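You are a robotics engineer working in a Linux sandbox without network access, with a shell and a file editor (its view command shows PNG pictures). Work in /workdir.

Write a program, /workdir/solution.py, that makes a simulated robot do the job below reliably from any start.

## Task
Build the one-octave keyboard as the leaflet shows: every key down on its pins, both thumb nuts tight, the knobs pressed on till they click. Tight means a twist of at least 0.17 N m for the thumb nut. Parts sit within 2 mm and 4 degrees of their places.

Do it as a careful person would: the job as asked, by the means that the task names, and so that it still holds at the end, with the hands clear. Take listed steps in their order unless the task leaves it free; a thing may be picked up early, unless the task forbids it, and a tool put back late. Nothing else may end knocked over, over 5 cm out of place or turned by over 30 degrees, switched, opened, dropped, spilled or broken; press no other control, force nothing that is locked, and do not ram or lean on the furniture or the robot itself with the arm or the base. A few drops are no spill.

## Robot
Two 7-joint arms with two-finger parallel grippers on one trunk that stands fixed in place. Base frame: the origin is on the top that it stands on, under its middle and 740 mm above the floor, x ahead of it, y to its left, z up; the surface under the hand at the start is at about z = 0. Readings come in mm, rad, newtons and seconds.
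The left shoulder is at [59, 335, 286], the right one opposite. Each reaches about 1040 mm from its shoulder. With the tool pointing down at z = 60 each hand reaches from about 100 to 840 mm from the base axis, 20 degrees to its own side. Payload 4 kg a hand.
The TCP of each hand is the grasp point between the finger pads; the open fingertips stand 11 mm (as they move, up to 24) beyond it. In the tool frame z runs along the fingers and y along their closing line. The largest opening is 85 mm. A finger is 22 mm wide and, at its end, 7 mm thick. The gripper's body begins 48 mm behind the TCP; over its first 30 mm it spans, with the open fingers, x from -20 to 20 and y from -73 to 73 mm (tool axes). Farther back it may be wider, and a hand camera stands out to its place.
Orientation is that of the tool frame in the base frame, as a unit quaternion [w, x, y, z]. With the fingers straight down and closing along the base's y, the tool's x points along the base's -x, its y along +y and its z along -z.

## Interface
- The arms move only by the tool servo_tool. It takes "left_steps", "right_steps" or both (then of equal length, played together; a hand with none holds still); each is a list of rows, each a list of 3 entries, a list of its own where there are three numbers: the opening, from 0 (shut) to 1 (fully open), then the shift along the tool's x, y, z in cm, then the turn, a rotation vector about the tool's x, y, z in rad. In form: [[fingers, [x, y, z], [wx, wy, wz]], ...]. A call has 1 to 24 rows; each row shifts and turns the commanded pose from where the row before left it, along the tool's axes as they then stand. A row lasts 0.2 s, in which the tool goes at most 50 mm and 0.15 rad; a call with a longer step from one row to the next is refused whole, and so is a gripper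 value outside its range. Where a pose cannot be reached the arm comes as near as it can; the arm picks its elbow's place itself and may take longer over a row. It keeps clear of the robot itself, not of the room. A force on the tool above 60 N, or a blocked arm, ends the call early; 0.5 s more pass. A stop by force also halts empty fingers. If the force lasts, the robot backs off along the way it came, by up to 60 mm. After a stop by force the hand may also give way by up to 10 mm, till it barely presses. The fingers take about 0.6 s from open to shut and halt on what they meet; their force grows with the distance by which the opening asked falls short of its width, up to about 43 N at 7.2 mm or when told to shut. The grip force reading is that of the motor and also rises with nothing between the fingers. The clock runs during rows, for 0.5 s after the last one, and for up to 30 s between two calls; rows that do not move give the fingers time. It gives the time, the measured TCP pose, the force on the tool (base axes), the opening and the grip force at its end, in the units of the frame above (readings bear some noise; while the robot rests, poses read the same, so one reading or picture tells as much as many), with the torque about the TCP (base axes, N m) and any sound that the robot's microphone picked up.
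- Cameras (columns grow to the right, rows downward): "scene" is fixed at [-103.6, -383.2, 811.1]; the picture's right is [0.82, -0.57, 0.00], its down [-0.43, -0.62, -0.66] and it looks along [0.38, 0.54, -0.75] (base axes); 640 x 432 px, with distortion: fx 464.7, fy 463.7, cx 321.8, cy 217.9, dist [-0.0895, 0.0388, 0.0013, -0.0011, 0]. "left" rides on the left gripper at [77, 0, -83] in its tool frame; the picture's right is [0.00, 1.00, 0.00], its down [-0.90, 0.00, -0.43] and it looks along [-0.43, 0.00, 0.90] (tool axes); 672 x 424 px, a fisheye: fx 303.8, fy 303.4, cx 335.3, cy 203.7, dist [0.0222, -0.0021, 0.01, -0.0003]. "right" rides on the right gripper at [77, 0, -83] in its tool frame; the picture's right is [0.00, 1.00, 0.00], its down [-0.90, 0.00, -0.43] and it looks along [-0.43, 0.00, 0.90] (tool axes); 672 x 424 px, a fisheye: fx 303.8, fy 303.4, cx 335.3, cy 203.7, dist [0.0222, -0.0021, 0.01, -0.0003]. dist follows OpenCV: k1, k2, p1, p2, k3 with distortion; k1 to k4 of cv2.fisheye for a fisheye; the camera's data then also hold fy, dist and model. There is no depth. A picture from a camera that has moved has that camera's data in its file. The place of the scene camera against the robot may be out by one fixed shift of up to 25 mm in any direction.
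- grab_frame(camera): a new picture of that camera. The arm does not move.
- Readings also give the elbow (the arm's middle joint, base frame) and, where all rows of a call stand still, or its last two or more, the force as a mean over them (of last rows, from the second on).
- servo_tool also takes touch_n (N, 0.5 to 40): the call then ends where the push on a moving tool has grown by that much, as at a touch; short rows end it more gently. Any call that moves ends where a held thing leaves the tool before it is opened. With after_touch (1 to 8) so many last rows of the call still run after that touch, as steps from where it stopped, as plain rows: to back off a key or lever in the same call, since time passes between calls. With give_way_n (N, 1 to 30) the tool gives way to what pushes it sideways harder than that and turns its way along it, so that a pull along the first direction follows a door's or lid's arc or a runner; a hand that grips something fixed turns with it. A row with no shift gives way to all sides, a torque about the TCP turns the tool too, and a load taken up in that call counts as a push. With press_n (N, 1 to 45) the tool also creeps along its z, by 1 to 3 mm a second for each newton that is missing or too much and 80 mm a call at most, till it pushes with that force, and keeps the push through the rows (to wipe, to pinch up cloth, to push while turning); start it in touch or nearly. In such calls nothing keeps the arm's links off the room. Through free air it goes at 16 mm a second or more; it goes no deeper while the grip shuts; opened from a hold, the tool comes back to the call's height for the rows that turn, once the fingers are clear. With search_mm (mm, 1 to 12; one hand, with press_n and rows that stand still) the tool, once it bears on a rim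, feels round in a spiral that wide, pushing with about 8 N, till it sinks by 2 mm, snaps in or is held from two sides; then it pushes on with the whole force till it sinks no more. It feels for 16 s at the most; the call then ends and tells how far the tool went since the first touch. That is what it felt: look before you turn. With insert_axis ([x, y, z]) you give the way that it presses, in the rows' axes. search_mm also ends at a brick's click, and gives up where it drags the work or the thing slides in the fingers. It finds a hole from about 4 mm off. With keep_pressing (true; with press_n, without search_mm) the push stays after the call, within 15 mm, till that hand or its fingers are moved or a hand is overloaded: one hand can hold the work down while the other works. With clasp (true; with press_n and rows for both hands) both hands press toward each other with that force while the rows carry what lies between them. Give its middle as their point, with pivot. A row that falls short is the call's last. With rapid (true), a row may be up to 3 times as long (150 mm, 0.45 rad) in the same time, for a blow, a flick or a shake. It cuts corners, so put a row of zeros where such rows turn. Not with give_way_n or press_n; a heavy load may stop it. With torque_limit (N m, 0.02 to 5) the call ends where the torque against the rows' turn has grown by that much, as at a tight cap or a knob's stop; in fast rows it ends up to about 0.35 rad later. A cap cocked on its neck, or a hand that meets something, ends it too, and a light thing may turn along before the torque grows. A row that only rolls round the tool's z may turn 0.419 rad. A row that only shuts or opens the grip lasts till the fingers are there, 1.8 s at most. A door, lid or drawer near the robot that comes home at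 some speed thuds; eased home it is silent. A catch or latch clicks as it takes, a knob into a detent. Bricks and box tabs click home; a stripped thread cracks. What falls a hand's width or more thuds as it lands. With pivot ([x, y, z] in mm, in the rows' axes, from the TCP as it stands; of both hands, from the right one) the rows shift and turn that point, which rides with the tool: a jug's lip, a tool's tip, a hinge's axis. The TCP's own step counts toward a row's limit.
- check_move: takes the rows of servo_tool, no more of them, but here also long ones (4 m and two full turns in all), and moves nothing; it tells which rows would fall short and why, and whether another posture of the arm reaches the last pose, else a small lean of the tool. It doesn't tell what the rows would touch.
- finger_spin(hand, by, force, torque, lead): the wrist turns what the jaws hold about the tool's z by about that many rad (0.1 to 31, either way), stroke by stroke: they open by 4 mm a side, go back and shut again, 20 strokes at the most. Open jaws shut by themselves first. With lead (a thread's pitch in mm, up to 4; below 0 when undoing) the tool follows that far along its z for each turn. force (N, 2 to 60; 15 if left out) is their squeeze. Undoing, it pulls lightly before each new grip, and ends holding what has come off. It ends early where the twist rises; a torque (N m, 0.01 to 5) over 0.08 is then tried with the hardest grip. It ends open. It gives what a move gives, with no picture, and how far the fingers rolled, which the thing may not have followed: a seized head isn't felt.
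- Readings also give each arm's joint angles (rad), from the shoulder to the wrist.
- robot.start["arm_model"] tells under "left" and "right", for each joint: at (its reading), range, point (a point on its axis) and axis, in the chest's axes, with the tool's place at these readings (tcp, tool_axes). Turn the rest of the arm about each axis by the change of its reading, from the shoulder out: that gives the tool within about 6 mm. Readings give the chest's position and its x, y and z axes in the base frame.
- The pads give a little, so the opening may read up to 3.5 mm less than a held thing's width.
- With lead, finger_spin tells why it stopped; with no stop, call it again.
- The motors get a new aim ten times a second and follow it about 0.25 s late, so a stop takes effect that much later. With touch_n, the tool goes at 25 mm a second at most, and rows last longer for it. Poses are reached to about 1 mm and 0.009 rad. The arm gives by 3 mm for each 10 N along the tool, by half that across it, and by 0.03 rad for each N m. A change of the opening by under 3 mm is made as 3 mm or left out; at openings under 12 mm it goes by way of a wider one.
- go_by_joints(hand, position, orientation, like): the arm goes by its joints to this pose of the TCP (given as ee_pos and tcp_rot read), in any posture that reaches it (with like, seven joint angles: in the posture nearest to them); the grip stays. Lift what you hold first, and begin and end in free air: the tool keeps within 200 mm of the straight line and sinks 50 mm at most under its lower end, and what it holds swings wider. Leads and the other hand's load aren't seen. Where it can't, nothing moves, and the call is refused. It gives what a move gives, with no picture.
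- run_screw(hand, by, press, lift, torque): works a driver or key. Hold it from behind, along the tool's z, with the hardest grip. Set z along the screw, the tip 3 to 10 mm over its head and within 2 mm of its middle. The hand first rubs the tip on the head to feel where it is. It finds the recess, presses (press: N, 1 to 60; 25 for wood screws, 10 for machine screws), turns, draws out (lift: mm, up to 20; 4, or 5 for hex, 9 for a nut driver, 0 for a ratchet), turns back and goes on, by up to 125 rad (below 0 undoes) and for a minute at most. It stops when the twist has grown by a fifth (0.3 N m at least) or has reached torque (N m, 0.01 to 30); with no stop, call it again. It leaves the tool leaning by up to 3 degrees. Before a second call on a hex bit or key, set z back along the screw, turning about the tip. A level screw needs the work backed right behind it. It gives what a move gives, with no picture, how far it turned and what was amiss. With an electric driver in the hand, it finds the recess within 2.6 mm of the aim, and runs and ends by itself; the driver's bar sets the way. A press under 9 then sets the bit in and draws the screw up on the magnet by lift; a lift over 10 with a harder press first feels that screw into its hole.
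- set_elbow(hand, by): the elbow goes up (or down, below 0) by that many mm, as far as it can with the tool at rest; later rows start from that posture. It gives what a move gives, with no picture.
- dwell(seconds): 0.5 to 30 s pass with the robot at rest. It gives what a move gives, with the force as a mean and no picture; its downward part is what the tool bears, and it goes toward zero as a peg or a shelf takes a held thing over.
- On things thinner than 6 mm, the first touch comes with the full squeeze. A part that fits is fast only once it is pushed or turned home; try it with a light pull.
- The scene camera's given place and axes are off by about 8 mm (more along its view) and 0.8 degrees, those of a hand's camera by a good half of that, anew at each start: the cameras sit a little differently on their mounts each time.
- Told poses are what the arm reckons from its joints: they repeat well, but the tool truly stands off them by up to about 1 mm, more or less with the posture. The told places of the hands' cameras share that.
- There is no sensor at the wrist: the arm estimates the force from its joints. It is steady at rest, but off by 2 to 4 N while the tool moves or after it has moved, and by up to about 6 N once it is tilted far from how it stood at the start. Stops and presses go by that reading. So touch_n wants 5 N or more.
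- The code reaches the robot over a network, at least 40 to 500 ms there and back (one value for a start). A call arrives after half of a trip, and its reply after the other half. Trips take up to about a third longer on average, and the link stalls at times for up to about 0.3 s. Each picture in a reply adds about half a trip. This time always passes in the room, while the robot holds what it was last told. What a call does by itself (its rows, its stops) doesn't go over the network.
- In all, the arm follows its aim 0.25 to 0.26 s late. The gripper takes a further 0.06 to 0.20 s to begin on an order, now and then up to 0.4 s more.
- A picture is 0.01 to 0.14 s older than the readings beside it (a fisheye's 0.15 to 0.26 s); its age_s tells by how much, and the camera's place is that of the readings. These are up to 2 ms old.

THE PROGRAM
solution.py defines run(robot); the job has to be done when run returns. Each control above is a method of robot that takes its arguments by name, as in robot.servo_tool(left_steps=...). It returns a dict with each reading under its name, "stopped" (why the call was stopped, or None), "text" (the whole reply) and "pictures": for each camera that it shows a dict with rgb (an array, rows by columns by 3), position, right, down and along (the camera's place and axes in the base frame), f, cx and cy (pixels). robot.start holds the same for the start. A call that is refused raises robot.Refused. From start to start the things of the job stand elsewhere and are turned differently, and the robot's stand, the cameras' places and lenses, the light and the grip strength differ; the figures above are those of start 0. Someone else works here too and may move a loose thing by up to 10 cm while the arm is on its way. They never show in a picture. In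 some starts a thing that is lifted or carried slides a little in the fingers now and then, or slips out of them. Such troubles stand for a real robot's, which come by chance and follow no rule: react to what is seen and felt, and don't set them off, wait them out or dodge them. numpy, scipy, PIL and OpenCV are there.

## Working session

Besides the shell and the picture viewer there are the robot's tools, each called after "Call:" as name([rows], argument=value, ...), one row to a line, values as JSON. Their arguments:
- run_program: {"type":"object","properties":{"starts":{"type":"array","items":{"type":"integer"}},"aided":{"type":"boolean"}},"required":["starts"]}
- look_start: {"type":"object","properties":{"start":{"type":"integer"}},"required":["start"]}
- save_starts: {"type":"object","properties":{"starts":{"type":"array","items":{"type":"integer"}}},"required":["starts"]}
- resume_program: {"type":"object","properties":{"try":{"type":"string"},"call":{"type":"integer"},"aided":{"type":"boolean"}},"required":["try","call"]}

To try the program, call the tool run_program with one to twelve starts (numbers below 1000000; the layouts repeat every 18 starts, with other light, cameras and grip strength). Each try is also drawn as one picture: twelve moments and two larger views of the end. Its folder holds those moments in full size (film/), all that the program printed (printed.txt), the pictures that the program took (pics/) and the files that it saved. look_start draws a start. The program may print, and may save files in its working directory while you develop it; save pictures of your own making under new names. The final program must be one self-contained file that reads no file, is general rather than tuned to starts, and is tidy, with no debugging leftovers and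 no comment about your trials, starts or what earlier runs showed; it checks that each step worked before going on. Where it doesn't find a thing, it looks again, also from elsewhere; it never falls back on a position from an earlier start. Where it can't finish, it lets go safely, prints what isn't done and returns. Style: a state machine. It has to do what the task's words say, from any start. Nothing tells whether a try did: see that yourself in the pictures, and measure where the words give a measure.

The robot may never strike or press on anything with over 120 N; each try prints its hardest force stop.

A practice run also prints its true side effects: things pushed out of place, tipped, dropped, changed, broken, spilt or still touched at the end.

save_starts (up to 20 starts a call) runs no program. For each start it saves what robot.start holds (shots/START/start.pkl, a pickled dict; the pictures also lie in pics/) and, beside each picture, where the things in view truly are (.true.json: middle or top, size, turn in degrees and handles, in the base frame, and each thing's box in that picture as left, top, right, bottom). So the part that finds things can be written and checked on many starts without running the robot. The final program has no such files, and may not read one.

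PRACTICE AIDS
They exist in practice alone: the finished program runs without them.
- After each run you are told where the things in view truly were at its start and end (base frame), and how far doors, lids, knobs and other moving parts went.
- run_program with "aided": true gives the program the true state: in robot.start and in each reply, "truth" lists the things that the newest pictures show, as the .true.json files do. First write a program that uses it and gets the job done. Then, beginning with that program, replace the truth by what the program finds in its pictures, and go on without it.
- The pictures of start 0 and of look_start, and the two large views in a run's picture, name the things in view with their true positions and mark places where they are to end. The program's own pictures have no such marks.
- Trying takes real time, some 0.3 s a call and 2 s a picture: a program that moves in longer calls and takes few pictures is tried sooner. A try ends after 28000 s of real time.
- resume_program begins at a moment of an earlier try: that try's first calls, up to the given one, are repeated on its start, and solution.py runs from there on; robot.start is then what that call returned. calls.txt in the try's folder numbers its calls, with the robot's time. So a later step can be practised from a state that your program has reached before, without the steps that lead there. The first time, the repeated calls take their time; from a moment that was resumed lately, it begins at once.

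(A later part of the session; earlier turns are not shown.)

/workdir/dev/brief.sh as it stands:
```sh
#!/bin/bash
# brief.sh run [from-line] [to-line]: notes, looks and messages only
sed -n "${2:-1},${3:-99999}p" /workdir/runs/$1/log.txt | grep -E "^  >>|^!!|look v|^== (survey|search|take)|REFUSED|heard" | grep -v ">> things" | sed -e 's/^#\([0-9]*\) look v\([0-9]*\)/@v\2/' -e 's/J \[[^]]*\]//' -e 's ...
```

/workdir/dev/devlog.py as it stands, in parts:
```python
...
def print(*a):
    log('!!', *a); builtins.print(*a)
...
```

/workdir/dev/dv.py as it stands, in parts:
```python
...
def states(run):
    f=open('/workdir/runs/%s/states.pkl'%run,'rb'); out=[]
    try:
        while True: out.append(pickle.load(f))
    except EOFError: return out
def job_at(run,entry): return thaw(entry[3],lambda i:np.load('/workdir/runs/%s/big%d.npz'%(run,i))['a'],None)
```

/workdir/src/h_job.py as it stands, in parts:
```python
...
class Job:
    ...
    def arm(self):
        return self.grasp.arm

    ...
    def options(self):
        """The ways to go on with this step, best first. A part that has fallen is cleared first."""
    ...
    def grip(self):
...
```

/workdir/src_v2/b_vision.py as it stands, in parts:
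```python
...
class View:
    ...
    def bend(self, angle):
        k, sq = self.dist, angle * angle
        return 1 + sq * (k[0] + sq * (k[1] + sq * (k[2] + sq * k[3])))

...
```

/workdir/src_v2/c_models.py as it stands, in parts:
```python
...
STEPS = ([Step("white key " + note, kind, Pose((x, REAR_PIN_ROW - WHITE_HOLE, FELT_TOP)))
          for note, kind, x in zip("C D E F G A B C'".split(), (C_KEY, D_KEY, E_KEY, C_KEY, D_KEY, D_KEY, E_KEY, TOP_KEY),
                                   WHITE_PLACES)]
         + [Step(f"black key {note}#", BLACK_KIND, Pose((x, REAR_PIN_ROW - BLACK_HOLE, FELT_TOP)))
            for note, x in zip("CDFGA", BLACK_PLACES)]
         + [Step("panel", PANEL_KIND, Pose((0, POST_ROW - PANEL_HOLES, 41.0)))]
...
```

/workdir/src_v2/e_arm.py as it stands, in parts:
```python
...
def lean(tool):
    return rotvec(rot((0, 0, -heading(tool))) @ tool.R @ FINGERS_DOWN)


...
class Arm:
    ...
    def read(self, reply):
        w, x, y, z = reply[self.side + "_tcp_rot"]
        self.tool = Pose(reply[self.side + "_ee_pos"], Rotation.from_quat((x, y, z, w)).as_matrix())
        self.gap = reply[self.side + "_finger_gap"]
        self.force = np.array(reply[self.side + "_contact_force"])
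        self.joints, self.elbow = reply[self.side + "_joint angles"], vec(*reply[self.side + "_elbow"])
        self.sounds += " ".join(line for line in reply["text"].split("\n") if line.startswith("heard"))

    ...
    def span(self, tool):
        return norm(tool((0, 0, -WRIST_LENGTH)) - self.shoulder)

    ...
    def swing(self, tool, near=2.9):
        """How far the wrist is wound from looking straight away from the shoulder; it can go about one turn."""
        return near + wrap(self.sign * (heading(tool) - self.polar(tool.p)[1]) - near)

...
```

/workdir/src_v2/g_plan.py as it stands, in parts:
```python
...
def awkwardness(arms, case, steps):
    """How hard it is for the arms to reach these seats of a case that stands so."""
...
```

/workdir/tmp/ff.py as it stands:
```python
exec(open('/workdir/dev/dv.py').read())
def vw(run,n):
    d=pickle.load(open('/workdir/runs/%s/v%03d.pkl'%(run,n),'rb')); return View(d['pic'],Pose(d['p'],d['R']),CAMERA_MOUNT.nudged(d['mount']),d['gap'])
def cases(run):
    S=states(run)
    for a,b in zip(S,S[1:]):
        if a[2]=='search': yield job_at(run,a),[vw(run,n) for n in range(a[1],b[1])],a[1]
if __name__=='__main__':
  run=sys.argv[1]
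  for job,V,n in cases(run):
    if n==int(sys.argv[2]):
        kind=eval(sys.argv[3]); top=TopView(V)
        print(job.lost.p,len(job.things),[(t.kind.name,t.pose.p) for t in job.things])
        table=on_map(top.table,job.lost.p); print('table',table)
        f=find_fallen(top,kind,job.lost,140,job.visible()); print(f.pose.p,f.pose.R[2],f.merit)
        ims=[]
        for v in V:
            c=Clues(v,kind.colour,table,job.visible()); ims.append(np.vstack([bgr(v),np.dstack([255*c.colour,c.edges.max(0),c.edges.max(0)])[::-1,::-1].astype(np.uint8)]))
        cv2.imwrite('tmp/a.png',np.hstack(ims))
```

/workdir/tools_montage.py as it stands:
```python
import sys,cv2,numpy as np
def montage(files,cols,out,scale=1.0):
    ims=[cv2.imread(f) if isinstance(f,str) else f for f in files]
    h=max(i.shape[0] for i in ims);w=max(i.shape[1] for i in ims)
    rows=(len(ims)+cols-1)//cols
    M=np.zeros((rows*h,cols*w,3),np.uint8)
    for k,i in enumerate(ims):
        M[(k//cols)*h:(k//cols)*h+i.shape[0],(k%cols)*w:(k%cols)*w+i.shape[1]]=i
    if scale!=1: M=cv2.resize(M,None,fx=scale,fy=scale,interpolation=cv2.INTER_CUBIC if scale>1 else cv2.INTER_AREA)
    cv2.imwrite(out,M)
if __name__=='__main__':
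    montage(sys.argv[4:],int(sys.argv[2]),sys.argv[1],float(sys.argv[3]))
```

```bash
cd /workdir && cat tmp/k5.py; cat dev/dv.py | head -80; sed -n 196,246p runs/015_start3/log.txt | cut -c1-200
```

```text
exec(open('/workdir/tmp/ff.py').read().split("if __name__")[0])
run,nd=sys.argv[1],int(sys.argv[2])
for a in states(run):
    if a[2]=='choose':
        job=job_at(run,a)
        if len(job.done)==nd: break
for t in job.candidates():
    print(t.pose.p.round(),round(math.degrees(t.pose.yaw)))
    ways=job.cheapest(t)
    for arm in job.arms:
        for w in [w for w in ways if w.arm is arm][:2]:
            s=job.to_seat([w]); tool=t.pose@w.take
            print('  ',arm.side,w.grip.p.round(),lean(tool)[:2].round(2),'cost %.2f strain %.2f clutter %.2f'%(w.cost,strain(arm,tool),job.room.crowding(tool(hand_points(w.opening)),[])),[round(x.cost,2) for x in s])
h=job.room.heights; k=height_map(job.visible())
im=np.dstack([np.clip(k*6,0,255),np.clip(k*6,0,255)*0+np.clip((h>0)*60+h*0,0,255),np.clip(h*2,0,255)]).astype(np.uint8)
cv2.imwrite('tmp/a.png',cv2.resize(im.transpose(1,0,2)[::-1,::-1],None,fx=1.5,fy=1.5,interpolation=0))
# dev helpers: exec the sources in one namespace
import glob,pickle,sys,os,time
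sys.path.insert(0,'/workdir')
for _f in sorted(glob.glob('/workdir/src/*.py')): exec(compile(open(_f).read(),_f,'exec'))
from tools_montage import montage
np.set_printoptions(precision=3,suppress=True,linewidth=170)
def told_tool(pic):
    u,_,vt=np.linalg.svd(np.array([pic['right'],pic['down'],pic['along']]).T)
    return Pose(pic['position'],u@vt)@CAMERA_MOUNT.inv()
def oldview(f,d=np.zeros(6),gap=85):
    pic=list(pickle.load(open('/workdir/runs/'+f+'.pkl','rb'))['pictures'].values())[0]
    return View(pic,told_tool(pic),CAMERA_MOUNT.nudged(np.array(d,float)),gap)
def draw(view,items,scale=2,crop=None,gam=0.75,others=(),flip=True):
    im=cv2.resize((255*(view.image[:,:,::-1]/255)**gam).astype(np.uint8),None,fx=scale,fy=scale,interpolation=cv2.INTER_CUBIC)
    for shape,pose in items:
        m=match_edges(view,shape,pose,2,[o for o in others if o[1] is not pose])
        if not len(m.points): continue
        for a,t,e in zip(view.project(pose(m.points)),m.trust,m.misses(pose)):
            c=(0,255,0) if t>.5 and abs(e)<.9 else (0,0,255) if t>.5 else (255,128,0)
            cv2.circle(im,(int(((a[0]+.5)*scale-.5)*16),int(((a[1]+.5)*scale-.5)*16)),13,c,-1,cv2.LINE_AA,4)
    if crop is not None:
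        c=view.project(crop[0])*scale; w,h=crop[1:]
        im=cv2.getRectSubPix(im,(w,h),(float(round(c[0])),float(round(c[1]))))
    return np.ascontiguousarray(im[::-1,::-1]) if flip else im
def bundle(views,objs,g,free,mount0,reaches=(6,4,3,2,2,2),vs=(.4,.4,.4,.0015,.0015,.0015),ms=(3,3,3,.01,.01,.01),verbose=True):
    """objs: list of [builder(g), pose, sigma, view indices]; fits free params, object poses, mount and per-view errors"""
    nk=len(free);no=len(objs);nv=len(views)
    sg=np.r_[np.full(nk,1.5),np.concatenate([o[2] for o in objs]),ms,np.tile(vs,nv)]; x=np.zeros(len(sg))
    def state(x):
        gg=dict(g)
        for n,(k,v) in enumerate(zip(free,x)): gg[k]=g[k]+v+0.004+0.0011*(n*7%13)
        for i,v in enumerate(views): v.camera=v.tool@mount0.nudged(x[nk+6*no:nk+6*no+6]+x[nk+6*no+6+6*i:nk+6*no+12+6*i])
        return gg,[o[1].nudged(x[nk+6*i:nk+6*i+6]) for i,o in enumerate(objs)]
    def pts(shape,m,pose):
        r=shape.edges[m.index]; eye=pose.inv()(m.view.camera.p); ac=unit(np.cross(r[:,3:6],unit(eye-r[:,:3])))
        sgn=np.where(r[:,15]!=0,r[:,15],np.sign((ac*(r[:,6:9]+r[:,9:12])).sum(1)))
        return r[:,:3]+ac*(sgn*r[:,12])[:,None]
    for reach in reaches:
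        gg,poses=state(x); shapes=[o[0](gg) for o in objs]
        M=[(i,match_edges(views[j],shapes[i],poses[i],reach,[(shapes[k],poses[k]) for k in range(no) if k!=i])) for i,o in enumerate(objs) for j in o[3]]
        M=[m for m in M if len(m[1].points)]
        def res(x,rebuild=False):
            gg,poses=state(x); sh=[o[0](gg) for o in objs] if rebuild else shapes
            if any(len(a.edges)!=len(b.edges) for a,b in zip(sh,shapes)): return None
            return np.concatenate([((m.view.project(poses[i](pts(sh[i],m,poses[i]) if rebuild else m.points))-m.found)*m.normals).sum(1) for i,m in M])
        r=res(x); tr=np.concatenate([m.trust for i,m in M]); J=[]
        for k in range(len(x)):
            e=np.zeros(len(x));e[k]=sg[k]*1e-4; a=res(x+e,k<nk)
            J.append((a-r)*1e4 if a is not None else (r-res(x-e,True))*1e4)
        J=np.array(J).T; d=np.zeros(len(x))
        for sc in np.geomspace(.6,.25,8)*reach:
            w=tr/(1+((r+J@d)/sc)**2)**2/1.0; H=J.T@(J*w[:,None])+np.eye(len(x)); d=-np.linalg.solve(H,J.T@(w*r)+x/sg)
        x=x+d*sg
    gg,poses=state(x); sd=np.sqrt(np.diag(np.linalg.inv(H)))*sg
    if verbose:
        print('n',len(r),'med',np.median(abs(r+J@d)[tr>.5]))
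        print(', '.join('%s=%.2f(%.2f)'%(k,gg[k],s) for k,s in zip(free,sd)))
        print('mount',x[nk+6*no:nk+6*no+6]*[1,1,1,1e3,1e3,1e3],'view rms',x[nk+6*no+6:].reshape(-1,6).std(0)*[1,1,1,1e3,1e3,1e3])
        for p in poses: print(p.p,round(math.degrees(p.yaw),2),round(math.degrees(p.tilt),2),end=' | ')
        print()
    return gg,poses,mount0.nudged(x[nk+6*no:nk+6*no+6])
def view_of(f,mount=None):
    d=pickle.load(open(f if f.startswith('/') else '/workdir/runs/'+f+'.pkl','rb'))
    return View(d['pic'],Pose(d['p'],d['R']),mount or CAMERA_MOUNT,d['gap'])
SURVEY={s-108:('008' if s<117 else '009')+'_start%d'%s for s in range(108,126)}
def load_views(run,mounts=None,n=999):
    out=[]
    for f in sorted(glob.glob('/workdir/runs/%s/v*.pkl'%run))[:n]:
        d=pickle.load(open(f,'rb')); m=CAMERA_MOUNT.nudged(mounts[d['side']] if mounts else d['mount'])
        v=View(d['pic'],Pose(d['p'],d['R']),m,d['gap']); v.side=d['side']; v.name=f[-8:-4]; out.append(v)
    return out
def truth(run,name): return [Pose.flat(*t['centre'][:2],0,math.radians(t['yaw'])) for t in pickle.load(open('/workdir/runs/%s/truth.pkl'%run,'rb')) if name in t['name']]
def bgr(v,gam=1): return np.ascontiguousarray((255*(v.image[::-1,::-1,::-1]/255)**gam).astype(np.uint8))
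exec(open('/workdir/dev/persist.py').read())
def states(run):
    f=open('/workdir/runs/%s/states.pkl'%run,'rb'); out=[]
    try:
        while True: out.append(pickle.load(f))
    except EOFError: return out
def job_at(run,entry): return thaw(entry[3],lambda i:np.load('/workdir/runs/%s/big%d.npz'%(run,i))['a'],None)
== choose (3 done) real 517 cpu 73
  >> chosen white key F right <white key0 [ 134.09 -219.05    1.33] yaw -110.2 up [-0. -0.  1.] m0.72> grip [-3. 15. 33.] lean [ 0.36 -0.  ] open 35 rel 7 cost 3.08
== approach (3 done) real 519 cpu 74
#152 r 19 rows  t=252.4 [158.2, -196.9, 85.8] F [-1.1, 0.2, -0.5] gap 34.7/0 J [ 0.5  0.5 -0.7  2.4  0.4  0.8 -1.9] 
#153 look v025
  >> seen <white key0 [ 133.18 -219.75    0.43] yaw -110.1 up [-0. -0.  1.] m0.71> [ 0.97 -0.61 -0.91  0.14  0.14  2.75]
== grip (3 done) real 524 cpu 74
#154 r 2 rows {'touch_n': 9} t=255.6 [154.0, -208.4, 50.2] F [-1.6, 0.1, 0.1] gap 34.7/0 J [ 0.6  0.6 -0.5  2.4  0.6  0.6 -2.1] 
#155 r 2 rows {'touch_n': 9} t=257.0 [151.3, -214.4, 35.4] F [-1.8, 0.4, -0.5] gap 34.7/0 J [ 0.7  0.6 -0.5  2.5  0.6  0.5 -2.1] 
#156 r 2 rows {'touch_n': 9} t=257.9 [150.6, -215.5, 31.4] F [-1.8, 1.3, 0.0] gap 34.7/0 J [ 0.7  0.7 -0.5  2.5  0.6  0.5 -2.1] 
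#157 r 2 rows {'touch_n': 9} t=258.9 [150.5, -215.6, 32.6] F [-1.9, 1.2, -0.8] gap 34.7/0 J [ 0.7  0.6 -0.5  2.5  0.7  0.5 -2.1] 
#158 r 2 rows {'touch_n': 9} t=259.9 [151.2, -214.5, 31.4] F [-2.0, 0.5, -1.2] gap 34.7/0 J [ 0.7  0.7 -0.5  2.5  0.7  0.5 -2.1] 
#159 r 1 rows  t=261.0 [151.1, -214.8, 31.7] F [-2.2, 0.7, -0.6] gap 18.4/33 J [ 0.7  0.7 -0.5  2.5  0.7  0.5 -2.1] 
== carry (3 done) real 532 cpu 75
#161 r 8 rows  t=263.5 [105.4, -163.9, 64.8] F [-2.0, 0.3, 0.3] gap 18.4/33 J [ 0.9  0.6 -0.7  2.4  0.6  0.8 -2.1] 
#162 r 3 rows {'touch_n': 9} t=264.7 [105.0, -164.2, 58.4] F [-2.1, 0.7, -0.3] gap 18.4/33 J [ 0.9  0.6 -0.7  2.4  0.6  0.7 -2.1] 
== align (3 done) real 536 cpu 75
#163 look v026
  >> held [ 0.14  0.14 -0.14 -6.86 -0.02  5.  ] 0.66 0.55
== set_down (3 done) real 538 cpu 75
#164 r 2 rows {'touch_n': 9} t=266.9 [104.4, -163.3, 37.0] F [-1.4, 0.0, 0.4] gap 18.4/32 J [ 1.   0.7 -0.6  2.4  0.7  0.7 -2.2] 
#165 r 5 rows {'touch_n': 6} t=268.5 [104.9, -163.8, 32.2] F [-0.9, 0.0, 2.5] gap 17.9/33 J [ 1.   0.7 -0.6  2.4  0.7  0.6 -2.2] 
#166 r 1 rows  t=269.6 [104.7, -164.0, 31.3] F [-1.8, 0.8, -0.4] gap 26.0/0 J [ 1.   0.7 -0.6  2.4  0.7  0.6 -2.2] 
#167 r 3 rows  t=270.8 [104.6, -144.4, 83.5] F [-1.1, 0.0, -1.0] gap 26.0/0 J [ 0.9  0.6 -0.7  2.3  0.5  0.8 -2. ] 
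!! white key F: set down, to be gripped anew
== choose (3 done) real 545 cpu 75
  >> chosen white key F right <white key0 [  90. -174.    0.] yaw -90.0 up [0. 0. 1.] m1.00> grip [-3. 15. 33.] lean [0.36 0.  ] open 35 rel 7 cost 2.32
== approach (3 done) real 548 cpu 77
#170 r 5 rows  t=273.9 [104.6, -145.2, 83.3] F [-1.2, 0.7, -0.9] gap 34.7/0 J [ 0.9  0.6 -0.7  2.3  0.5  0.8 -2. ] 
#171 look v027
  >> seen <white key0 [  89.52 -174.02   -0.23] yaw -90.3 up [-0. -0.  1.] m0.71> [ 0.02 -0.48 -0.23 -0.29  0.01 -5.47]
== grip (3 done) real 552 cpu 77
#172 r 2 rows {'touch_n': 9} t=276.9 [104.6, -155.5, 49.5] F [-2.2, 1.5, -0.4] gap 34.7/0 J [ 0.9  0.7 -0.6  2.4  0.6  0.7 -2.1] 
#173 r 2 rows {'touch_n': 9} t=278.4 [104.7, -163.0, 34.5] F [-2.4, 0.4, 0.2] gap 34.7/0 J [ 1.   0.7 -0.6  2.4  0.7  0.6 -2.2] 
#174 r 2 rows {'touch_n': 9} t=279.3 [105.3, -164.5, 31.6] F [-2.3, 0.2, -0.1] gap 34.7/0 J [ 1.   0.7 -0.6  2.4  0.7  0.6 -2.2] 
#175 r 2 rows {'touch_n': 9} t=280.3 [104.0, -163.8, 31.1] F [-2.3, 0.4, -0.2] gap 34.7/0 J [ 1.   0.7 -0.6  2.4  0.7  0.6 -2.2] 
#176 r 2 rows {'touch_n': 9} t=281.2 [105.2, -163.5, 31.2] F [-1.4, 0.8, -0.4] gap 34.7/0 J [ 1.   0.7 -0.6  2.4  0.7  0.6 -2.2] 
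#177 r 1 rows  t=282.2 [105.1, -163.6, 31.6] F [-1.4, 0.5, 1.3] gap 18.4/33 J [ 1.   0.7 -0.6  2.4  0.7  0.6 -2.2] 
== carry (3 done) real 559 cpu 78
#179 r 4 rows  t=283.8 [105.2, -164.2, 64.4] F [-1.8, 0.2, 0.0] gap 17.9/33 J [ 0.9  0.6 -0.7  2.4  0.6  0.7 -2.1] 
#180 r 3 rows {'touch_n': 9} t=285.0 [105.8, -163.2, 59.5] F [-2.3, 0.3, -0.1] gap 17.9/33 J [ 0.9  0.6 -0.7  2.4  0.6  0.7 -2.1] 
== align (3 done) real 562 cpu 78
#181 look v028
  >> held [ 0.06  0.22 -0.08 -8.37 -0.08  2.85] 0.67 0.56
== set_down (3 done) real 565 cpu 78
#182 r 2 rows {'touch_n': 9} t=287.3 [104.3, -164.2, 38.3] F [-1.3, 0.7, 0.6] gap 17.9/32 J [ 1.   0.7 -0.6  2.4  0.7  0.6 -2.2] 
#183 r 6 rows {'touch_n': 6} t=289.2 [105.1, -163.6, 32.4] F [-1.6, 0.8, 0.6] gap 17.9/33 J [ 1.   0.7 -0.6  2.4  0.7  0.6 -2.2] ["stopped in row 6 (right hand): the force on the tool changed by as mu
#184 r 1 rows  t=290.6 [105.1, -163.6, 32.3] F [-1.6, 0.7, 0.4] gap 26.0/0 J [ 1.   0.7 -0.6  2.4  0.7  0.6 -2.2] 
#185 r 3 rows  t=291.8 [105.4, -143.9, 84.0] F [-2.2, 0.3, -1.3] gap 26.0/0 J [ 0.9  0.6 -0.7  2.3  0.5  0.8 -2. ] 
!! white key F: set down, to be gripped anew
== choose (3 done) real 572 cpu 78
```

```bash
cd /workdir && W=200 dev/brief.sh 015_start2 | grep -E "chosen|!!|shift|case found" | cut -c1-200 | head -24; grep -n "out of reach" runs/015_start2/log.txt | head -5 | cut -c1-200
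```

```text
 >> chosen white key C right <white key0 [ 376.64 -481.56 0.39] yaw -164.3 up [ 0. -0. 1.] m0.66> grip [ 0. -38. 33.] lean [-0. 0.] open 36 rel 3 cost 1.40
 >> chosen white key D right <white key1 [ 302.39 -590.96 -0.14] yaw -88.8 up [ 0. -0. 1.] m0.71> grip [ 0. -38. 33.] lean [-0. 0.] open 36 rel 7 cost 1.75
 >> chosen white key E right <white key2 [ 143.75 -161.85 0.74] yaw 119.4 up [-0. 0. 1.] m0.61> grip [ 0. -36. 35.] lean [ 0. -0.25] open 36 rel 7 cost 2.06
 >> chosen white key F right <white key0 [ 330.17 -717.64 0.13] yaw -113.0 up [0. 0. 1.] m0.70> grip [-3. -1. 35.] lean [0. 0.25] open 31 rel 7 cost 3.13
 >> chosen white key G right <white key1 [ 303.89 -188.65 -0.14] yaw -91.4 up [0. 0. 1.] m0.65> grip [ 0. 15. 33.] lean [-0. -0.] open 25 rel 0 cost 0.25 -> [ 250. -134. 0.] yaw -135.0 up [0. 0. 1.] l
!! white key G: set down, to be gripped anew
 >> chosen white key G right <white key1 [ 250. -134. 0.] yaw -135.0 up [0. 0. 1.] m1.00> grip [ 0. -1. 35.] lean [ 0. -0.25] open 25 rel 3 cost 2.05
!! white key A: out of reach
!! white key A: out of reach
!! white key A: out of reach
!! white key A: out of reach
!! white key A: out of reach
!! white key A: out of reach
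!! white key A: out of reach
!! white key A: out of reach
!! white key A: out of reach
!! white key A: out of reach
!! white key A: out of reach
!! Not done: white key A, white key B, white key C', black key C#, black key D#, black key F#, black key G#, black key A#, panel, left thumb nut, right thumb nut, pitch knob, tone knob, level knob
140:#110 r 10 rows {'touch_n': 9} t=196.0 [227.7, -468.3, 58.3] F [0.3, 0.6, 0.4] gap 0.0/31 J [-1.6  1.  -1.5  2.5  1.3  1.1 -0.8] ['right hand out of reach, approached as far as the arm can: row 5 (
306:!! white key A: out of reach
349:!! white key A: out of reach
390:!! white key A: out of reach
432:!! white key A: out of reach
```

```bash
cd /workdir && cat src/f_find.py
```

```text
# ---------------------------------------------------------------- finding things on the table

CELL, MAP_LOW, MAP_HIGH = 2.0, vec(-60, -840), vec(780, 840)
GROUND = np.stack(np.meshgrid(*map(np.arange, MAP_LOW, MAP_HIGH, (CELL, CELL)), 0), -1)[:, :, 0]
TABLE_TINT = (0.08, -0.36)


def on_map(cells, points):
    """What a map of the table holds under the points."""
    index = np.clip((points[..., :2] - MAP_LOW) / CELL, 0, vec(*GROUND.shape[1::-1]) - 1).astype(int)
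    return cells[index[..., 1], index[..., 0]]


def height_map(known):
    """How high the known shapes stand on each cell."""
    heights = np.zeros(GROUND.shape[:2], np.float32)
    boxes = [pose(list(product(*block.T))) for shape, pose in known for block in shape.blocks]
    for corners in sorted(boxes, key=lambda corners: corners[:, 2].max()):
        outline = cv2.convexHull(np.round((corners[:, :2] - MAP_LOW) / CELL).astype(np.int32))
        cv2.fillConvexPoly(heights, outline, float(corners[:, 2].max()))
    return heights


def ramp(value, start, end):
    return np.clip((value - start) / (end - start), 0, 1)


def disc(width):
    cells = 2 * round(width / CELL / 2) + 1
    return cv2.getStructuringElement(cv2.MORPH_ELLIPSE, (cells, cells))


def rectangle(x0, y0, x1, y1):
    return np.array([(x0, y0), (x1, y0), (x1, y1), (x0, y1)], float)


def circle(radius):
    angles = np.arange(24) * math.pi / 12
    return radius * np.c_[np.cos(angles), np.sin(angles)]


# How much a spot looks like a colour, from how much redder, bluer and brighter it is than the table.
COLOURS = {
    "white": lambda r, b, l: ramp(l, 0.12, 0.4) * ramp(np.hypot(r, b), 0.5, 0.3),
    "black": lambda r, b, l: ramp(l, -0.25, -1.2) * ramp(np.hypot(r, b), 0.4, 0.2),
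    "green": lambda r, b, l: ramp(r, -0.08, -0.22) * ramp(b, 0.3, 0.1),
    "red": lambda r, b, l: ramp(r, 0.3, 0.6) * ramp(b, -0.5, -0.3),
    "yellow": lambda r, b, l: ramp(b, -0.3, -0.7) * ramp(r, 0.65, 0.45),
    "orange": lambda r, b, l: ramp(r, 0.15, 0.45) * ramp(b, 0.0, -0.3),
}


def even_patches(tones, usable, width):
    """Numbers the patches of even tone that are at least so wide; 0 is no patch."""
    rough = cv2.morphologyEx(cv2.GaussianBlur(tones, (0, 0), 1), cv2.MORPH_GRADIENT, disc(6)).max(2)
    even = cv2.morphologyEx((usable & (rough < 0.12)).astype(np.uint8), cv2.MORPH_OPEN, disc(width))
    return cv2.connectedComponents(even)[1]


def touching(patches, spots):
    return np.isin(patches, patches[spots]) & (patches > 0)


def spread(tones, where):
    """Fills a map smoothly from the given cells."""
    sums = np.dstack([tones * where[..., None], where]).astype(np.float32)
    small = cv2.resize(sums, None, fx=0.25, fy=0.25, interpolation=cv2.INTER_AREA)
    sums = sum(cv2.GaussianBlur(small, (0, 0), width) / width ** 2 for width in (1.5, 5, 15, 45)) + 1e-12
    return cv2.resize(sums[..., :3] / sums[..., 3:], tones.shape[1::-1])


class TopView:
    """Pictures laid over each other as if seen from straight above."""

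    def __init__(self, views):
        self.views = views
        self.layers = {}
        tones, seen = self.fused(0)
        self.patches = even_patches(tones, seen & (norm(tones[..., :2] - TABLE_TINT) < 0.25), 16)
        wide = cv2.erode((self.patches > 0).astype(np.uint8), disc(48), borderValue=0) > 0
        self.table = spread(tones, touching(self.patches, wide))

    def fused(self, z):
        """The tones of whatever lies at this height, and where the pictures show any."""
        if z not in self.layers:
            points, total, weights = GROUND + z * Z, 0, 1e-9
            for view in self.views:
                tones = view.sample(view.project(points), view.tones)
                weight = (tones[..., 3:] * unit(points - view.camera.p)[..., 2:] ** 6).astype(np.float32)
                total, weights = total + weight * tones[..., :3], weights + weight
            self.layers[z] = total / weights, weights[..., 0] > 0.03
        return self.layers[z]

    def colour(self, name, z):
        tones, seen = self.fused(z)
        return (COLOURS[name](*cv2.split(tones - self.table)) * seen).astype(np.float32)

    def search(self, pattern, turns, least):
        """Poses of the spots that look like the pattern, best first.

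        A pattern lists a colour, a height, the outlines that have it and the width of a rim that has not.
        """
        maps = [self.colour(name, z) for name, z, _, _ in pattern]
        half = int(max(norm(outline).max() + rim for _, _, outlines, rim in pattern for outline in outlines) / CELL) + 2
        best, best_yaw = np.zeros((2, *maps[0].shape), np.float32)
        for yaw in np.arange(turns) * 2 * math.pi / turns:
            score = 0
            for layer, (_, _, outlines, rim) in zip(maps, pattern):
                fine = np.zeros((4 * (2 * half + 1),) * 2, np.uint8)
                for outline in outlines:
                    corners = 4 * (outline @ rot((0, 0, yaw))[:2, :2].T / CELL + half) + 1.5
                    cv2.fillPoly(fine, [np.round(corners * 16).astype(np.int32)], 255, shift=4)
                inside = cv2.resize(fine, None, fx=0.25, fy=0.25, interpolation=cv2.INTER_AREA) / np.float32(255)
                around = cv2.dilate(inside, disc(2 * rim)) - inside
                score += cv2.filter2D(layer, -1, inside / inside.sum() - around / around.sum(),
                                      borderType=cv2.BORDER_CONSTANT) / len(pattern)
            best_yaw[score > best] = yaw
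            best = np.maximum(best, score)
        peaks = (best == cv2.dilate(best, disc(20))) & (best > least)
        order = np.argsort(-best[peaks])
        return [Pose.flat(*place, yaw) for place, yaw in zip(GROUND[peaks][order], best_yaw[peaks][order])]

    def clutter(self, known):
        """How high unknown things may stand on each cell: up to where a picture shows bare table behind."""
        parts = (height_map(known) > 0).astype(np.uint8)
        distance = CELL * cv2.distanceTransform(1 - parts, cv2.DIST_L2, 5)
        table = touching(self.patches, (distance > 12) & (distance < 30)) & (distance > 12)
        expected, masks = spread(self.fused(0)[0], table), []
        for view in self.views:
            tones = view.sample(view.project(GROUND), view.tones)
            off = tones[..., :3] - expected
            alike = (tones[..., 3] > 0.99) & (norm(off[..., :2]) < 0.13) & (off[..., 2] > -0.5) & (off[..., 2] < 0.25)
            patches = even_patches(tones[..., :3], alike, 6)
            bare = touching(patches, (table | (distance < 20)) & (abs(off[..., 2]) < 0.15))
            masks.append(cv2.dilate(bare.astype(np.uint8), disc(6)))
        heights, hidden = np.zeros(parts.shape, np.float32), distance > 14
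        for z in range(0, 300, 10):
            for view, mask in zip(self.views, masks):
                scale = 1 - z / view.camera.p[2]
                if scale > 0.2:
                    shift = (1 - scale) * (view.camera.p[:2] - MAP_LOW) / CELL
                    hidden &= cv2.warpAffine(mask, np.c_[np.eye(2) * scale, shift], parts.shape[::-1]) == 0
            heights[hidden] = z + 10
        return cv2.morphologyEx(heights, cv2.MORPH_OPEN, disc(16))


@dataclass(eq=False)
class Thing:
    """A loose part and where it lies."""
    kind: Kind
    pose: Pose
    merit: float = 1.0
    shunned: list = field(default_factory=list)     # grips that met something

    def resembles(self, other):
        change = self.pose.twist_to(other.pose)
        return self.kind is other.kind and norm(change[:3]) < 5 and norm(change[3:]) < 0.15

    @property
    def turns(self):
        """How far it is from upright."""
        return self.kind.turns[np.argmax([rest[2] @ self.pose.R[2] for rest in RESTS])]

    @property
    def level(self):
        """Which of its directions is upward when it rests on a flat."""
        up = self.pose.R[2]
        if self.kind.round and abs(up[2]) < 0.7:
            return unit(up * (1, 1, 0))
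        return max((rest[2] for rest in RESTS), key=lambda way: way @ up)

    @property
    def propped(self):
        """Whether it leans or lies on something else."""
        height = self.pose.p[2] - self.kind.drop(self.pose.R) - STAND_HEIGHT * (self.kind is PANEL_KIND)
        return self.level @ self.pose.R[2] < math.cos(0.1) or height > 6

    def turned(self, turn):
        """The same, turned about its middle."""
        return replace(self, pose=self.pose @ Pose(self.kind.middle, turn) @ Pose(-self.kind.middle))


HALF_TURN = Pose.flat(0, 0, 0, math.pi)
LEAST_MERIT = 0.25
STAND_HEIGHT = 17.0
# the kinds that one pattern finds, the pattern, its least score and the height that they lie at
FAMILIES = [([PANEL_KIND], [("green", 23, [rectangle(-111, -29, 111, 29)], 12)], 0.5, STAND_HEIGHT),
            (WHITE_KINDS, [("white", 16, [rectangle(-8, -64, 8, 64)], 10)], 0.35, 0),
            ([NUT_KIND], [("yellow", 16, [circle(11.8)], 8)], 0.45, 0),
            ([KNOB_KIND], [("white", 16, [circle(6.5)], 6), ("orange", 16, [circle(11)], 8)], 0.22, 0),
            ([BLACK_KIND], [("black", 23, [rectangle(-7, -39, 7, 39)], 16)], 0.25, 0)]


def case_pattern(placed):
    """The case from above, with the steps that are done."""
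    keys = [step.seat.p[0] for step in placed if step.kind in WHITE_KINDS]
    bare = max(keys) + PITCH / 2 if keys else -94
    covered = any(step.kind is PANEL_KIND for step in placed)
    pattern = [("green", 47, [rectangle(-111, 26, 111, 84)], 12) if covered else
               ("black", 40, [rectangle(-94, 49, 94, 83)], 12)]
    if keys:
        pattern.append(("white", 33, [rectangle(-94, -82, bare, -37)], 12))
    if bare < 60:
        for colour, stripes in (("red", ((-70, -50), (-30, -14), (26, 46))), ("green", ((-83, -70), (-50, -30), (-14, 26)))):
            pattern.append((colour, 16, [rectangle(bare, front, 94, rear) for front, rear in stripes], 12))
    return pattern


def best_views(views, point, count=5):
    seeing = [view for view in views if view.inside(view.project(point), 20) and not view.behind_hand(point[None])[0]]
    return sorted(seeing, key=lambda view: norm(view.camera.p - point))[:count]


def covers(shape, pose, points, margin=0.0):
    """Which points lie over the shape or within a margin of it."""
    local = pose.inv()(points)[..., None, :2]
    return ((local > shape.blocks[:, 0, :2] - margin) & (local < shape.blocks[:, 1, :2] + margin)).all(-1).any(-1)


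def identify(views, kinds, guess, others):
    """Each of the kinds, each way round, fitted upright near the guess; best first."""
    def fitted(kind, start):
        pose = fit_shape(views, kind.shape, start, (2, 2, 0.7, 0.002, 0.002, 0.04), (4, 3, 2), others).pose
        return Thing(kind, pose, merit(views, kind.shape, pose, others))
    doubt = vec(4, 4, 0, 0, 0, 0 if kinds[0].round else 10 / max(kinds[0].size))
    options = [fitted(kind, scan_shape(views, kind.shape, start, doubt, others, 800 // len(kinds)))
               for kind in kinds for start in ((guess,) if kind.round else (guess, guess @ HALF_TURN))]
    leader = max(options, key=lambda thing: thing.merit)
    options += [fitted(kind, start) for kind in kinds for start in (guess, leader.pose)]
    return sorted(options, key=lambda thing: -thing.merit)


def refit(views, thing, others, free=False):
    """The thing as the pictures show it, if it has not moved far. Unless it is free to tilt, it stays on its flat."""
    shape, up = thing.kind.shape, abs(thing.level)
    doubt = vec(1.5, 1.5, 1.5, 0.03, 0.03, 0.03) if free or thing.propped else np.r_[2 - 1.3 * up, 0.003 + 0.03 * up]
    start = scan_shape(views, shape, thing.pose, doubt * (1, 1, 1, 0.4, 0.4, 0.4), others, 200)
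    pose = fit_shape(views, shape, start, doubt, (4, 3, 2), others).pose
    return replace(thing, pose=pose, merit=merit(views, shape, pose, others))


def right_side_up(views, thing):
    """A white key turned over looks like its mirror image, but for the hole under its head."""
    def hole_shows(z, outward):
        spot, contrasts = vec(0, HEAD_HOLE, z), []
        for view in best_views(views, thing.pose(spot)):
            if outward * unit(thing.pose.inv()(view.camera.p) - spot)[2] > 0.3:
                inner, outer = (view.sample(view.project(thing.pose(spot + np.c_[ring, np.zeros(len(ring))])), view.tones)
                                for ring in (np.vstack([circle(0.7), circle(2)]), circle(6)))
                contrasts.append(outer[:, 2].min() - inner[:, 2].min() - 0.25)
        return max(contrasts, default=0)
    if thing.kind in WHITE_KINDS and hole_shows(thing.kind.size[2], 1) > hole_shows(0, -1):
        return replace(thing.turned(RESTS[5]), kind={C_KEY: E_KEY, E_KEY: C_KEY}.get(thing.kind, thing.kind))
    return thing


def on_seat(views, kind, seat, others):
    """Whether the pictures show the part there."""
    tilt = 0.001 if kind.round else 0.008
    pose = fit_shape(views, kind.shape, seat, (0.6, 0.6, 1, tilt, tilt, 0.005), (3, 2, 2), others).pose
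    note("checked", seat.twist_to(pose), merit(views, kind.shape, pose, others))
    return merit(views, kind.shape, pose, others) > 0.8 * LEAST_MERIT


def find_things(top, wanted, fixed):
    """The loose parts of the wanted kinds; fixed lists the shapes and poses of what else is known."""
    things = []
    for kinds, pattern, least, z in FAMILIES:
        count = sum(kind in kinds for kind in wanted)
        known, found = fixed + [(thing.kind.shape, thing.pose) for thing in things], []
        hits = top.search(pattern, 1 if kinds[0].round else 90, least) if count else []
        hits = [hit.raised(z) for hit in hits if not any(covers(shape, pose, hit.p, 5) for shape, pose in known)]
        for guess in hits[:2 * count + 8]:
            views = best_views(top.views, guess.p)
            if len(views) > 1 and sum(thing.merit > 0.45 for thing in found) < count:
                found.append(right_side_up(views, identify(views, kinds, guess, known)[0]))
                found.sort(key=lambda thing: -thing.merit)
                found = [thing for i, thing in enumerate(found) if thing.merit > LEAST_MERIT
                         and not any(covers(other.kind.shape, other.pose, thing.pose.p, 5) for other in found[:i])]
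        things += found[:count]
    return things


class Clues:
    """Where a picture shows a colour, and edges of each direction that the known shapes do not explain."""

    def __init__(self, view, colour, table, known):
        self.view = view
        tones, self.clear = view.tones[..., :3], view.tones[..., 3]
        self.colour = cv2.GaussianBlur(COLOURS[colour](*cv2.split(tones - table)).astype(np.float32), (0, 0), 1.5)
        smooth = cv2.GaussianBlur(np.sqrt(view.image + 8), (0, 0), 0.8)
        across, down = (cv2.Sobel(smooth, -1, *order) / 8 for order in ((1, 0), (0, 1)))
        self.edges = np.zeros((8, *self.clear.shape), np.uint8)
        for k, angle in enumerate(np.arange(8) * math.pi / 8):
            c, s = math.cos(angle), math.sin(angle)
            step = norm(c * down - s * across) - 1.5 * norm(c * across + s * down)
            self.edges[k] = 255 * ramp(step, 0.1, 0.5) * self.clear
        for shape, pose in known:
            match = match_edges(view, shape, pose, 2, [other for other in known if other[1] is not pose])
            for (x, y), normal in zip(match.found.round().astype(int), match.normals):
                for k in round(math.atan2(-normal[0], normal[1]) * 8 / math.pi) + np.arange(-1, 2):
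                    cv2.circle(self.edges[k % 8], (int(x), int(y)), 3, 0, -1)
        self.reach = self.edges

    def widen(self, by):
        ring = cv2.getStructuringElement(cv2.MORPH_ELLIPSE, (2 * by + 1,) * 2)
        self.reach = np.array([cv2.GaussianBlur(cv2.dilate(layer, ring), (0, 0), 0.7 * by) for layer in self.edges])

    def at(self, points):
        height, width = self.clear.shape
        pixels = self.view.project(points)
        column, row = np.moveaxis(np.clip(pixels + 0.5, 0, (width - 1, height - 1)).astype(int), -1, 0)
        return pixels, (row, column)

    def coloured(self, points):
        spots = self.at(points)[1]
        return self.colour[spots] * self.clear[spots], self.clear[spots]

    def outlined(self, rows, places, turns):
        """For many poses at once, how many of the edge points lie on edges and how many are in view."""
        sight = unit(np.einsum("nij,ni->nj", turns, self.view.camera.p - places))
        facing_a, facing_b = sight @ rows[:, 6:9].T, sight @ rows[:, 9:12].T
        shows = (facing_a * facing_b < 0) + 0.5 * (rows[:, 13] > 0) * (facing_a > 0.12) * (facing_b > 0.12)
        pixels, spots = self.at(rows[:, 0:3] @ turns.transpose(0, 2, 1) + places[:, None])
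        way = self.at((rows[:, 0:3] + rows[:, 3:6]) @ turns.transpose(0, 2, 1) + places[:, None])[0] - pixels
        direction = np.round(np.arctan2(way[..., 1], way[..., 0]) * 8 / math.pi).astype(int) % 8
        weight = shows * self.clear[spots]
        return (weight * self.reach[(direction, *spots)]).sum(1) / 255, weight.sum(1)


def find_fallen(top, kind, near, radius, known):
    """A part that may lie any way up and on top of others: many random poses, of which the best breed on."""
    random, views = np.random.default_rng(0), top.views
    clues = [Clues(view, kind.colour, on_map(top.table, near.p), known) for view in views]
    taken = cv2.erode(height_map(known), disc(4))
    rows = kind.shape.edges[kind.shape.edges[:, 15] == 0] - np.r_[kind.middle, np.zeros(13)]
    core = np.linspace(-0.42, 0.42, 9)[:, None] * np.diag(kind.size)[np.argmax(kind.size)]

    def share(parts, doubt):
        shown, count = sum(map(np.array, parts))
        return shown / (count + doubt)

    def colour(points):
        free = ramp(points[..., 2] - on_map(taken, points), -4, 0)
        return share((clue.coloured(points + 0.3 * min(kind.size) * Z) for clue in clues), 0.5) * free - 0.5 * (1 - free)

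    def remoteness(places):
        return (norm((places - near.p)[..., :2]) / radius) ** 2

    def score(some, places, turns):
        return (0.7 * np.minimum(colour(core @ turns.transpose(0, 2, 1) + places[:, None]), 0.6).mean(1)
                + share((clue.outlined(some, places, turns) for clue in clues), 20) - 0.08 * remoteness(places))

    def jolts(count, size):
        return Rotation.from_rotvec(random.normal(size=(count, 3)) * size).as_matrix()
    spots = random.uniform((-radius, -radius, 3), (radius, radius, 70), (120000, 3)) + near.p * (1, 1, 0)
    weight = np.maximum(colour(spots), 0) ** 3 * np.exp(-1.5 * remoteness(spots)) + 1e-9
    count, odds = 16000, vec(10, 10, 1, 1, 18, 10) * (vec(*kind.turns) < NEVER)
    places = spots[random.choice(len(spots), count, p=weight / weight.sum())]
    turns = (jolts(count, random.choice((0.02, 0.2), (count, 1))) @ jolts(count, (0, 0, 9))
             @ np.array(RESTS)[random.choice(6, count, p=odds / odds.sum())])
    places[:500], turns[:500] = near(kind.middle) + random.normal(size=(500, 3)) * 4, jolts(500, 0.05) @ near.R
    for widening, shift in ((4, 6), (4, 5), (3, 4), (3, 4), (2, 3), (2, 2), (2, 2), (1, 1.5), (1, 1), (1, 0)):
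        for clue in clues:
            clue.widen(widening)
        places[:, 2] = np.maximum(places[:, 2], kind.drop(turns) + turns[:, 2] @ kind.middle - 3 * kind.round)
        some = rows[random.permutation(len(rows))[:90]]
        order = np.argsort(-np.concatenate([score(some, places[i:i + 1000], turns[i:i + 1000])
                                            for i in range(0, len(places), 1000)]))
        ways = np.c_[places[order, :2] // 16, turns[order, 2] // 1.01, turns[order, 0, 1] > 0]
        best = np.union1d(*(order[np.sort(np.unique(groups.astype(int), axis=0, return_index=True)[1])[:most]]
                            for groups, most in ((ways, 90 if shift else 5), (places[order, :2] // 60, 12 if shift else 4))))
        parents = np.repeat(best, 25 if shift else 1)
        size = shift * random.uniform(size=(len(parents), 1)) * (np.arange(len(parents))[:, None] % 25 > 0)
        places = places[parents] + random.normal(size=(len(parents), 3)) * size
        turns = turns[parents] @ jolts(len(parents), size / np.maximum(max(kind.size) / 2 - vec(*kind.size) / 2, 15))

    def fitted(thing):
        thing = refit(views, refit(views, thing, known, True), known, True)
        if not thing.propped:
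            thing = refit(views, thing.turned(rot(np.cross(thing.level, thing.pose.R[2]))), known)
        thing.merit *= ramp(colour(thing.pose(core + kind.middle)).mean(), -0.1, 0.2) * (thing.turns < NEVER)
        return thing
    found = [fitted(Thing(kind, Pose(place - turn @ kind.middle, turn))) for place, turn in zip(places, turns)]
    leader = max(found, key=lambda thing: thing.merit - 0.1 * remoteness(thing.pose.p))
    found += [fitted(leader.turned(rest @ flip.R)) for rest, flip in product(RESTS, (Pose(), HALF_TURN))
              if kind.round or abs(rest[1, 1]) > 0.9]
    return right_side_up(views, max(found, key=lambda thing: thing.merit - 0.1 * remoteness(thing.pose.p)))


def fit_held(view, kind, gripped, lead):
    """Where a part is in the fingers: as it was gripped, unless a pose that it may have slid to leads by so much."""
    closing, pads = abs(gripped.R.T @ view.tool.R[:, 1]), view.tool.backed(-20)

    def fitted(start, slide, turn, reaches):
        doubt = np.r_[0.3 + slide * (1 - closing) * (1, 1, 0.6), 0.003 + turn * closing]
        fit = fit_shape([view], kind.shape, start, doubt, reaches)
        return agreement([view], kind.shape, fit.pose), fit
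    score, fit = fitted(gripped, 0.8, 0.002 if kind.round else 0.012, (5, 3, 2, 2))
    slid = []
    for along, down, turn in product((-4, 0, 4), (1, 4, 7), np.arange(-3, 4) * 0.04):
        other = fitted(pads @ Pose((along, 0, down), rot(turn * Y)) @ pads.inv() @ gripped, 1.2, 0.02, (4, 2))
        slid.append((other[0] - 0.01 * math.hypot(along, down) - 0.3 * abs(turn), *other))
    _, other_score, other_fit = max(slid, key=lambda option: option[0])
    return other_fit if other_score > score + lead else fit
```

```bash
cd /workdir && sed -n 268,312p runs/015_start2/log.txt | cut -c1-260
```

```text
#196 r 2 rows {'touch_n': 9} t=310.1 [250.0, -132.6, 37.8] F [-0.5, -0.2, -0.5] gap 24.8/0 J [ 0.6  0.7 -0.6  2.4  1.1  0.7  0.1] 
#197 r 2 rows {'touch_n': 9} t=311.1 [250.8, -133.6, 34.9] F [-0.7, 0.6, 0.4] gap 24.8/0 J [ 0.6  0.7 -0.6  2.4  1.1  0.7  0.1] 
#198 r 2 rows {'touch_n': 9} t=312.0 [249.4, -133.8, 35.0] F [-0.2, -0.6, 0.0] gap 24.8/0 J [ 0.6  0.7 -0.6  2.4  1.2  0.7  0.1] 
#199 r 2 rows {'touch_n': 9} t=313.0 [250.4, -133.6, 35.5] F [-0.6, 0.6, -1.9] gap 24.8/0 J [ 0.6  0.7 -0.6  2.4  1.2  0.7  0.1] 
#200 r 1 rows  t=314.1 [250.3, -133.7, 35.4] F [-0.7, 0.6, -1.9] gap 11.2/38 J [ 0.6  0.7 -0.6  2.4  1.2  0.7  0.1] 
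== carry (4 done) real 591 cpu 83
#202 r 24 rows  t=319.7 [230.2, -395.9, 86.6] F [0.2, -0.5, 1.0] gap 11.2/39 J [-0.4  0.4 -0.2  2.4  0.3  0.6  0. ] 
#203 r 3 rows {'touch_n': 9} t=320.9 [230.7, -395.8, 79.2] F [0.1, 0.2, 1.8] gap 11.2/39 J [-0.4  0.4 -0.2  2.4  0.3  0.6  0. ] 
== align (4 done) real 599 cpu 83
#204 look v030
  >> held [ 0.02  0.37 -0.06  1.64  0.13 -1.3 ] 0.88 0.75
  >> case [-0.01 -0.79  0.25  0.45 -0.51 -0.18] 0.86 822
== insert (4 done) real 601 cpu 84
#205 r 2 rows {'touch_n': 9} t=322.5 [230.2, -396.6, 77.0] F [-0.6, 0.2, 1.3] gap 11.2/39 J [-0.4  0.4 -0.2  2.4  0.3  0.6  0. ] 
#206 r 2 rows {'touch_n': 9} t=323.5 [231.4, -396.4, 77.0] F [-0.3, 0.8, 1.0] gap 11.2/39 J [-0.4  0.4 -0.2  2.4  0.3  0.6  0. ] 
#207 r 2 rows {'touch_n': 9} t=324.4 [231.2, -396.9, 76.7] F [0.8, -0.4, 1.0] gap 11.2/39 J [-0.4  0.4 -0.2  2.4  0.3  0.6  0. ] 
#208 r 2 rows {'touch_n': 9} t=325.6 [230.7, -396.2, 67.0] F [0.0, 1.1, 1.4] gap 11.2/39 J [-0.4  0.4 -0.2  2.5  0.3  0.5 -0. ] 
#209 r 5 rows {'touch_n': 9} t=327.1 [230.5, -396.6, 56.1] F [-0.9, 0.7, 0.9] gap 11.2/39 J [-0.4  0.5 -0.2  2.5  0.3  0.5 -0. ] 
  >> inserted 3.17 [-0.5   0.08  0.12 -4.66  4.54  0.21] [-0.9  0.7  0.9]
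== release (4 done) real 610 cpu 84
#210 r 1 rows  t=328.1 [231.3, -396.7, 55.8] F [-0.5, 0.4, 1.1] gap 16.0/0 J [-0.4  0.5 -0.2  2.5  0.3  0.5 -0. ] 
== press (4 done) real 611 cpu 84
#211 r 1 rows  t=328.9 [231.1, -397.0, 75.8] F [-0.5, 0.9, -0.2] gap 16.0/0 J [-0.4  0.4 -0.2  2.4  0.3  0.6  0. ] 
#212 r 1 rows  t=329.8 [230.7, -396.8, 75.6] F [-0.2, -0.1, 0.7] gap 0.0/31 J [-0.4  0.4 -0.2  2.4  0.3  0.6  0. ] 
#213 r 2 rows  t=330.8 [220.2, -397.3, 70.0] F [0.4, 0.5, 1.5] gap 0.0/32 J [-0.4  0.4 -0.2  2.5  0.3  0.5  0. ] 
#214 r 11 rows {'touch_n': 9} t=332.9 [220.2, -397.3, 58.6] F [1.0, 0.9, 2.2] gap 0.0/29 J [-0.4  0.5 -0.2  2.5  0.3  0.5 -0. ] ["stopped in row 8 (right hand): the force on the tool changed by as much as was asked; the commanded pose now lies on the row's lin
  >> pressed 9 -1.06 [1.  0.9 2.2] 
#215 r 1 rows  t=333.6 [218.9, -396.9, 69.5] F [-0.2, 0.4, 0.4] gap 0.0/32 J [-0.4  0.4 -0.2  2.5  0.3  0.5  0. ] 
== check (4 done) real 618 cpu 84
#216 r 1 rows  t=334.4 [219.3, -397.0, 108.1] F [0.6, 0.8, 0.8] gap 0.0/31 J [-0.5  0.3 -0.3  2.4  0.2  0.7  0.1] 
#217 r 5 rows  t=336.4 [219.3, -397.0, 107.9] F [-0.2, -0.4, -0.2] gap 40.0/0 J [-0.5  0.3 -0.3  2.4  0.2  0.7  0.1] 
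#218 look v031
  >> checked [ 0.3   0.38  0.16 -0.22  0.89  2.54] 0.61
== accept (4 done) real 622 cpu 84
== choose (5 done) real 622 cpu 84
#219 l go_by_joints {'position': [181.6, 646.6, 298.6], 'orientation': [np.float64(0.001998857978904388), np.float64(0.8864935136440961), np.float64(0.4627356221163659), np.float64(0.000999428989452194)], 'like': [-1.204088219688422, 0.2, 0, 1.8, 0, 1.2, 0.000
#221 r 14 rows  t=345.4 [183.0, -646.9, 300.5] F [-0.1, 1.3, 0.3] gap 40.0/0 J [-1.   0.1  0.3  1.8 -0.   1.3  0.3] 
#222 r go_by_joints {'position': [183.0, -646.9, 300.5], 'orientation': [np.float64(0.000999430486887479), np.float64(0.8864948418691937), np.float64(-0.46273631542890276), np.float64(0.000999430486887479)], 'like': [-1.2005600065110107, 0.2, 0, 1.8, 0, 1.2, -
!! white key A: out of reach
== survey (5 done) real 635 cpu 89
#224 l 24 rows  t=352.7 [253.3, 280.1, 339.0] F [0.6, 2.0, -0.2] gap 85.1/0 J [-0.5 -0.2 -0.4  1.9 -0.2  1.5  2.3] 
#225 l 14 rows  t=356.1 [230.0, 93.8, 298.9] F [1.5, 2.3, -0.3] gap 85.1/0 J [ 0.1  0.2 -0.9  1.7  0.   1.5  2.6] 
#226 look v032
#228 l 10 rows  t=359.0 [460.6, 84.9, 299.6] F [0.9, 0.6, 0.3] gap 85.1/0 J [ 0.1  0.6 -0.6  1.1  0.2  1.7  2.4] 
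#229 look v033
```

View /workdir/runs/015_start2/try.png

```text
The path /workdir/runs/015_start2/try.png does not exist. Please provide a valid path.
```

```bash
cd /workdir && ls runs/015_start2 | grep -v "^v0\|^v1\|big" ; ls runs/015_start2/film | head -20; cat > tmp/q1.py <<'E'
exec(open('/workdir/tmp/ff.py').read().split("if __name__")[0])
run,nd=sys.argv[1],int(sys.argv[2])
for a in states(run):
    if a[2]=='choose':
        job=job_at(run,a)
        if len(job.done)==nd: break
print('case',job.case.p,math.degrees(job.case.yaw))
print('awk',awkwardness(job.ready_arms,job.case,job.stage))
for st in STEPS[:14]:
    print(st.name, (job.case@st.seat).p.round(), '%.1f'%awkwardness(job.ready_arms,job.case,[st]))
for g in job.options():
    tool=(g.rest or job.case@g.seat)@g.grip
    print(g.arm.side,g.thing.pose.p.round(),g.grip.p.round(),lean(g.grip).round(2),'%.2f'%g.cost,None if g.rest is None else g.rest.p.round(),'span %.0f swing %.2f bend %.2f'%(g.arm.span(tool),g.arm.swing(tool),g.arm.bend(tool)))
E
python tmp/q1.py 015_start2 5
```

```text
calls.txt
film
film.png
log.txt
pics
printed.txt
solution.py
states.pkl
00_0s.png
01_30s.png
02_78s.png
03_133s.png
04_167s.png
05_210s.png
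06_284s.png
07_362s.png
08_482s.png
09_616s.png
10_821s.png
11_1031s.png
case [ 212.051 -409.315    0.38 ] 93.58436298134296
awk 11.152520565429862
white key C [ 235. -490.   17.] 0.6
white key D [ 234. -467.   17.] 1.0
white key E [ 232. -443.   17.] 1.3
white key F [ 231. -420.   18.] 1.4
white key G [ 230. -396.   18.] 1.6
white key A [ 228. -373.   18.] 1.6
white key B [ 227. -350.   18.] 1.2
white key C' [ 225. -326.   18.] 0.6
black key C# [ 211. -480.   17.] 1.0
black key D# [ 210. -457.   17.] 1.1
black key F# [ 207. -410.   18.] 1.7
black key G# [ 206. -386.   18.] 2.0
black key A# [ 204. -363.   18.] 2.0
panel [ 157. -413.   41.] 15.0
```

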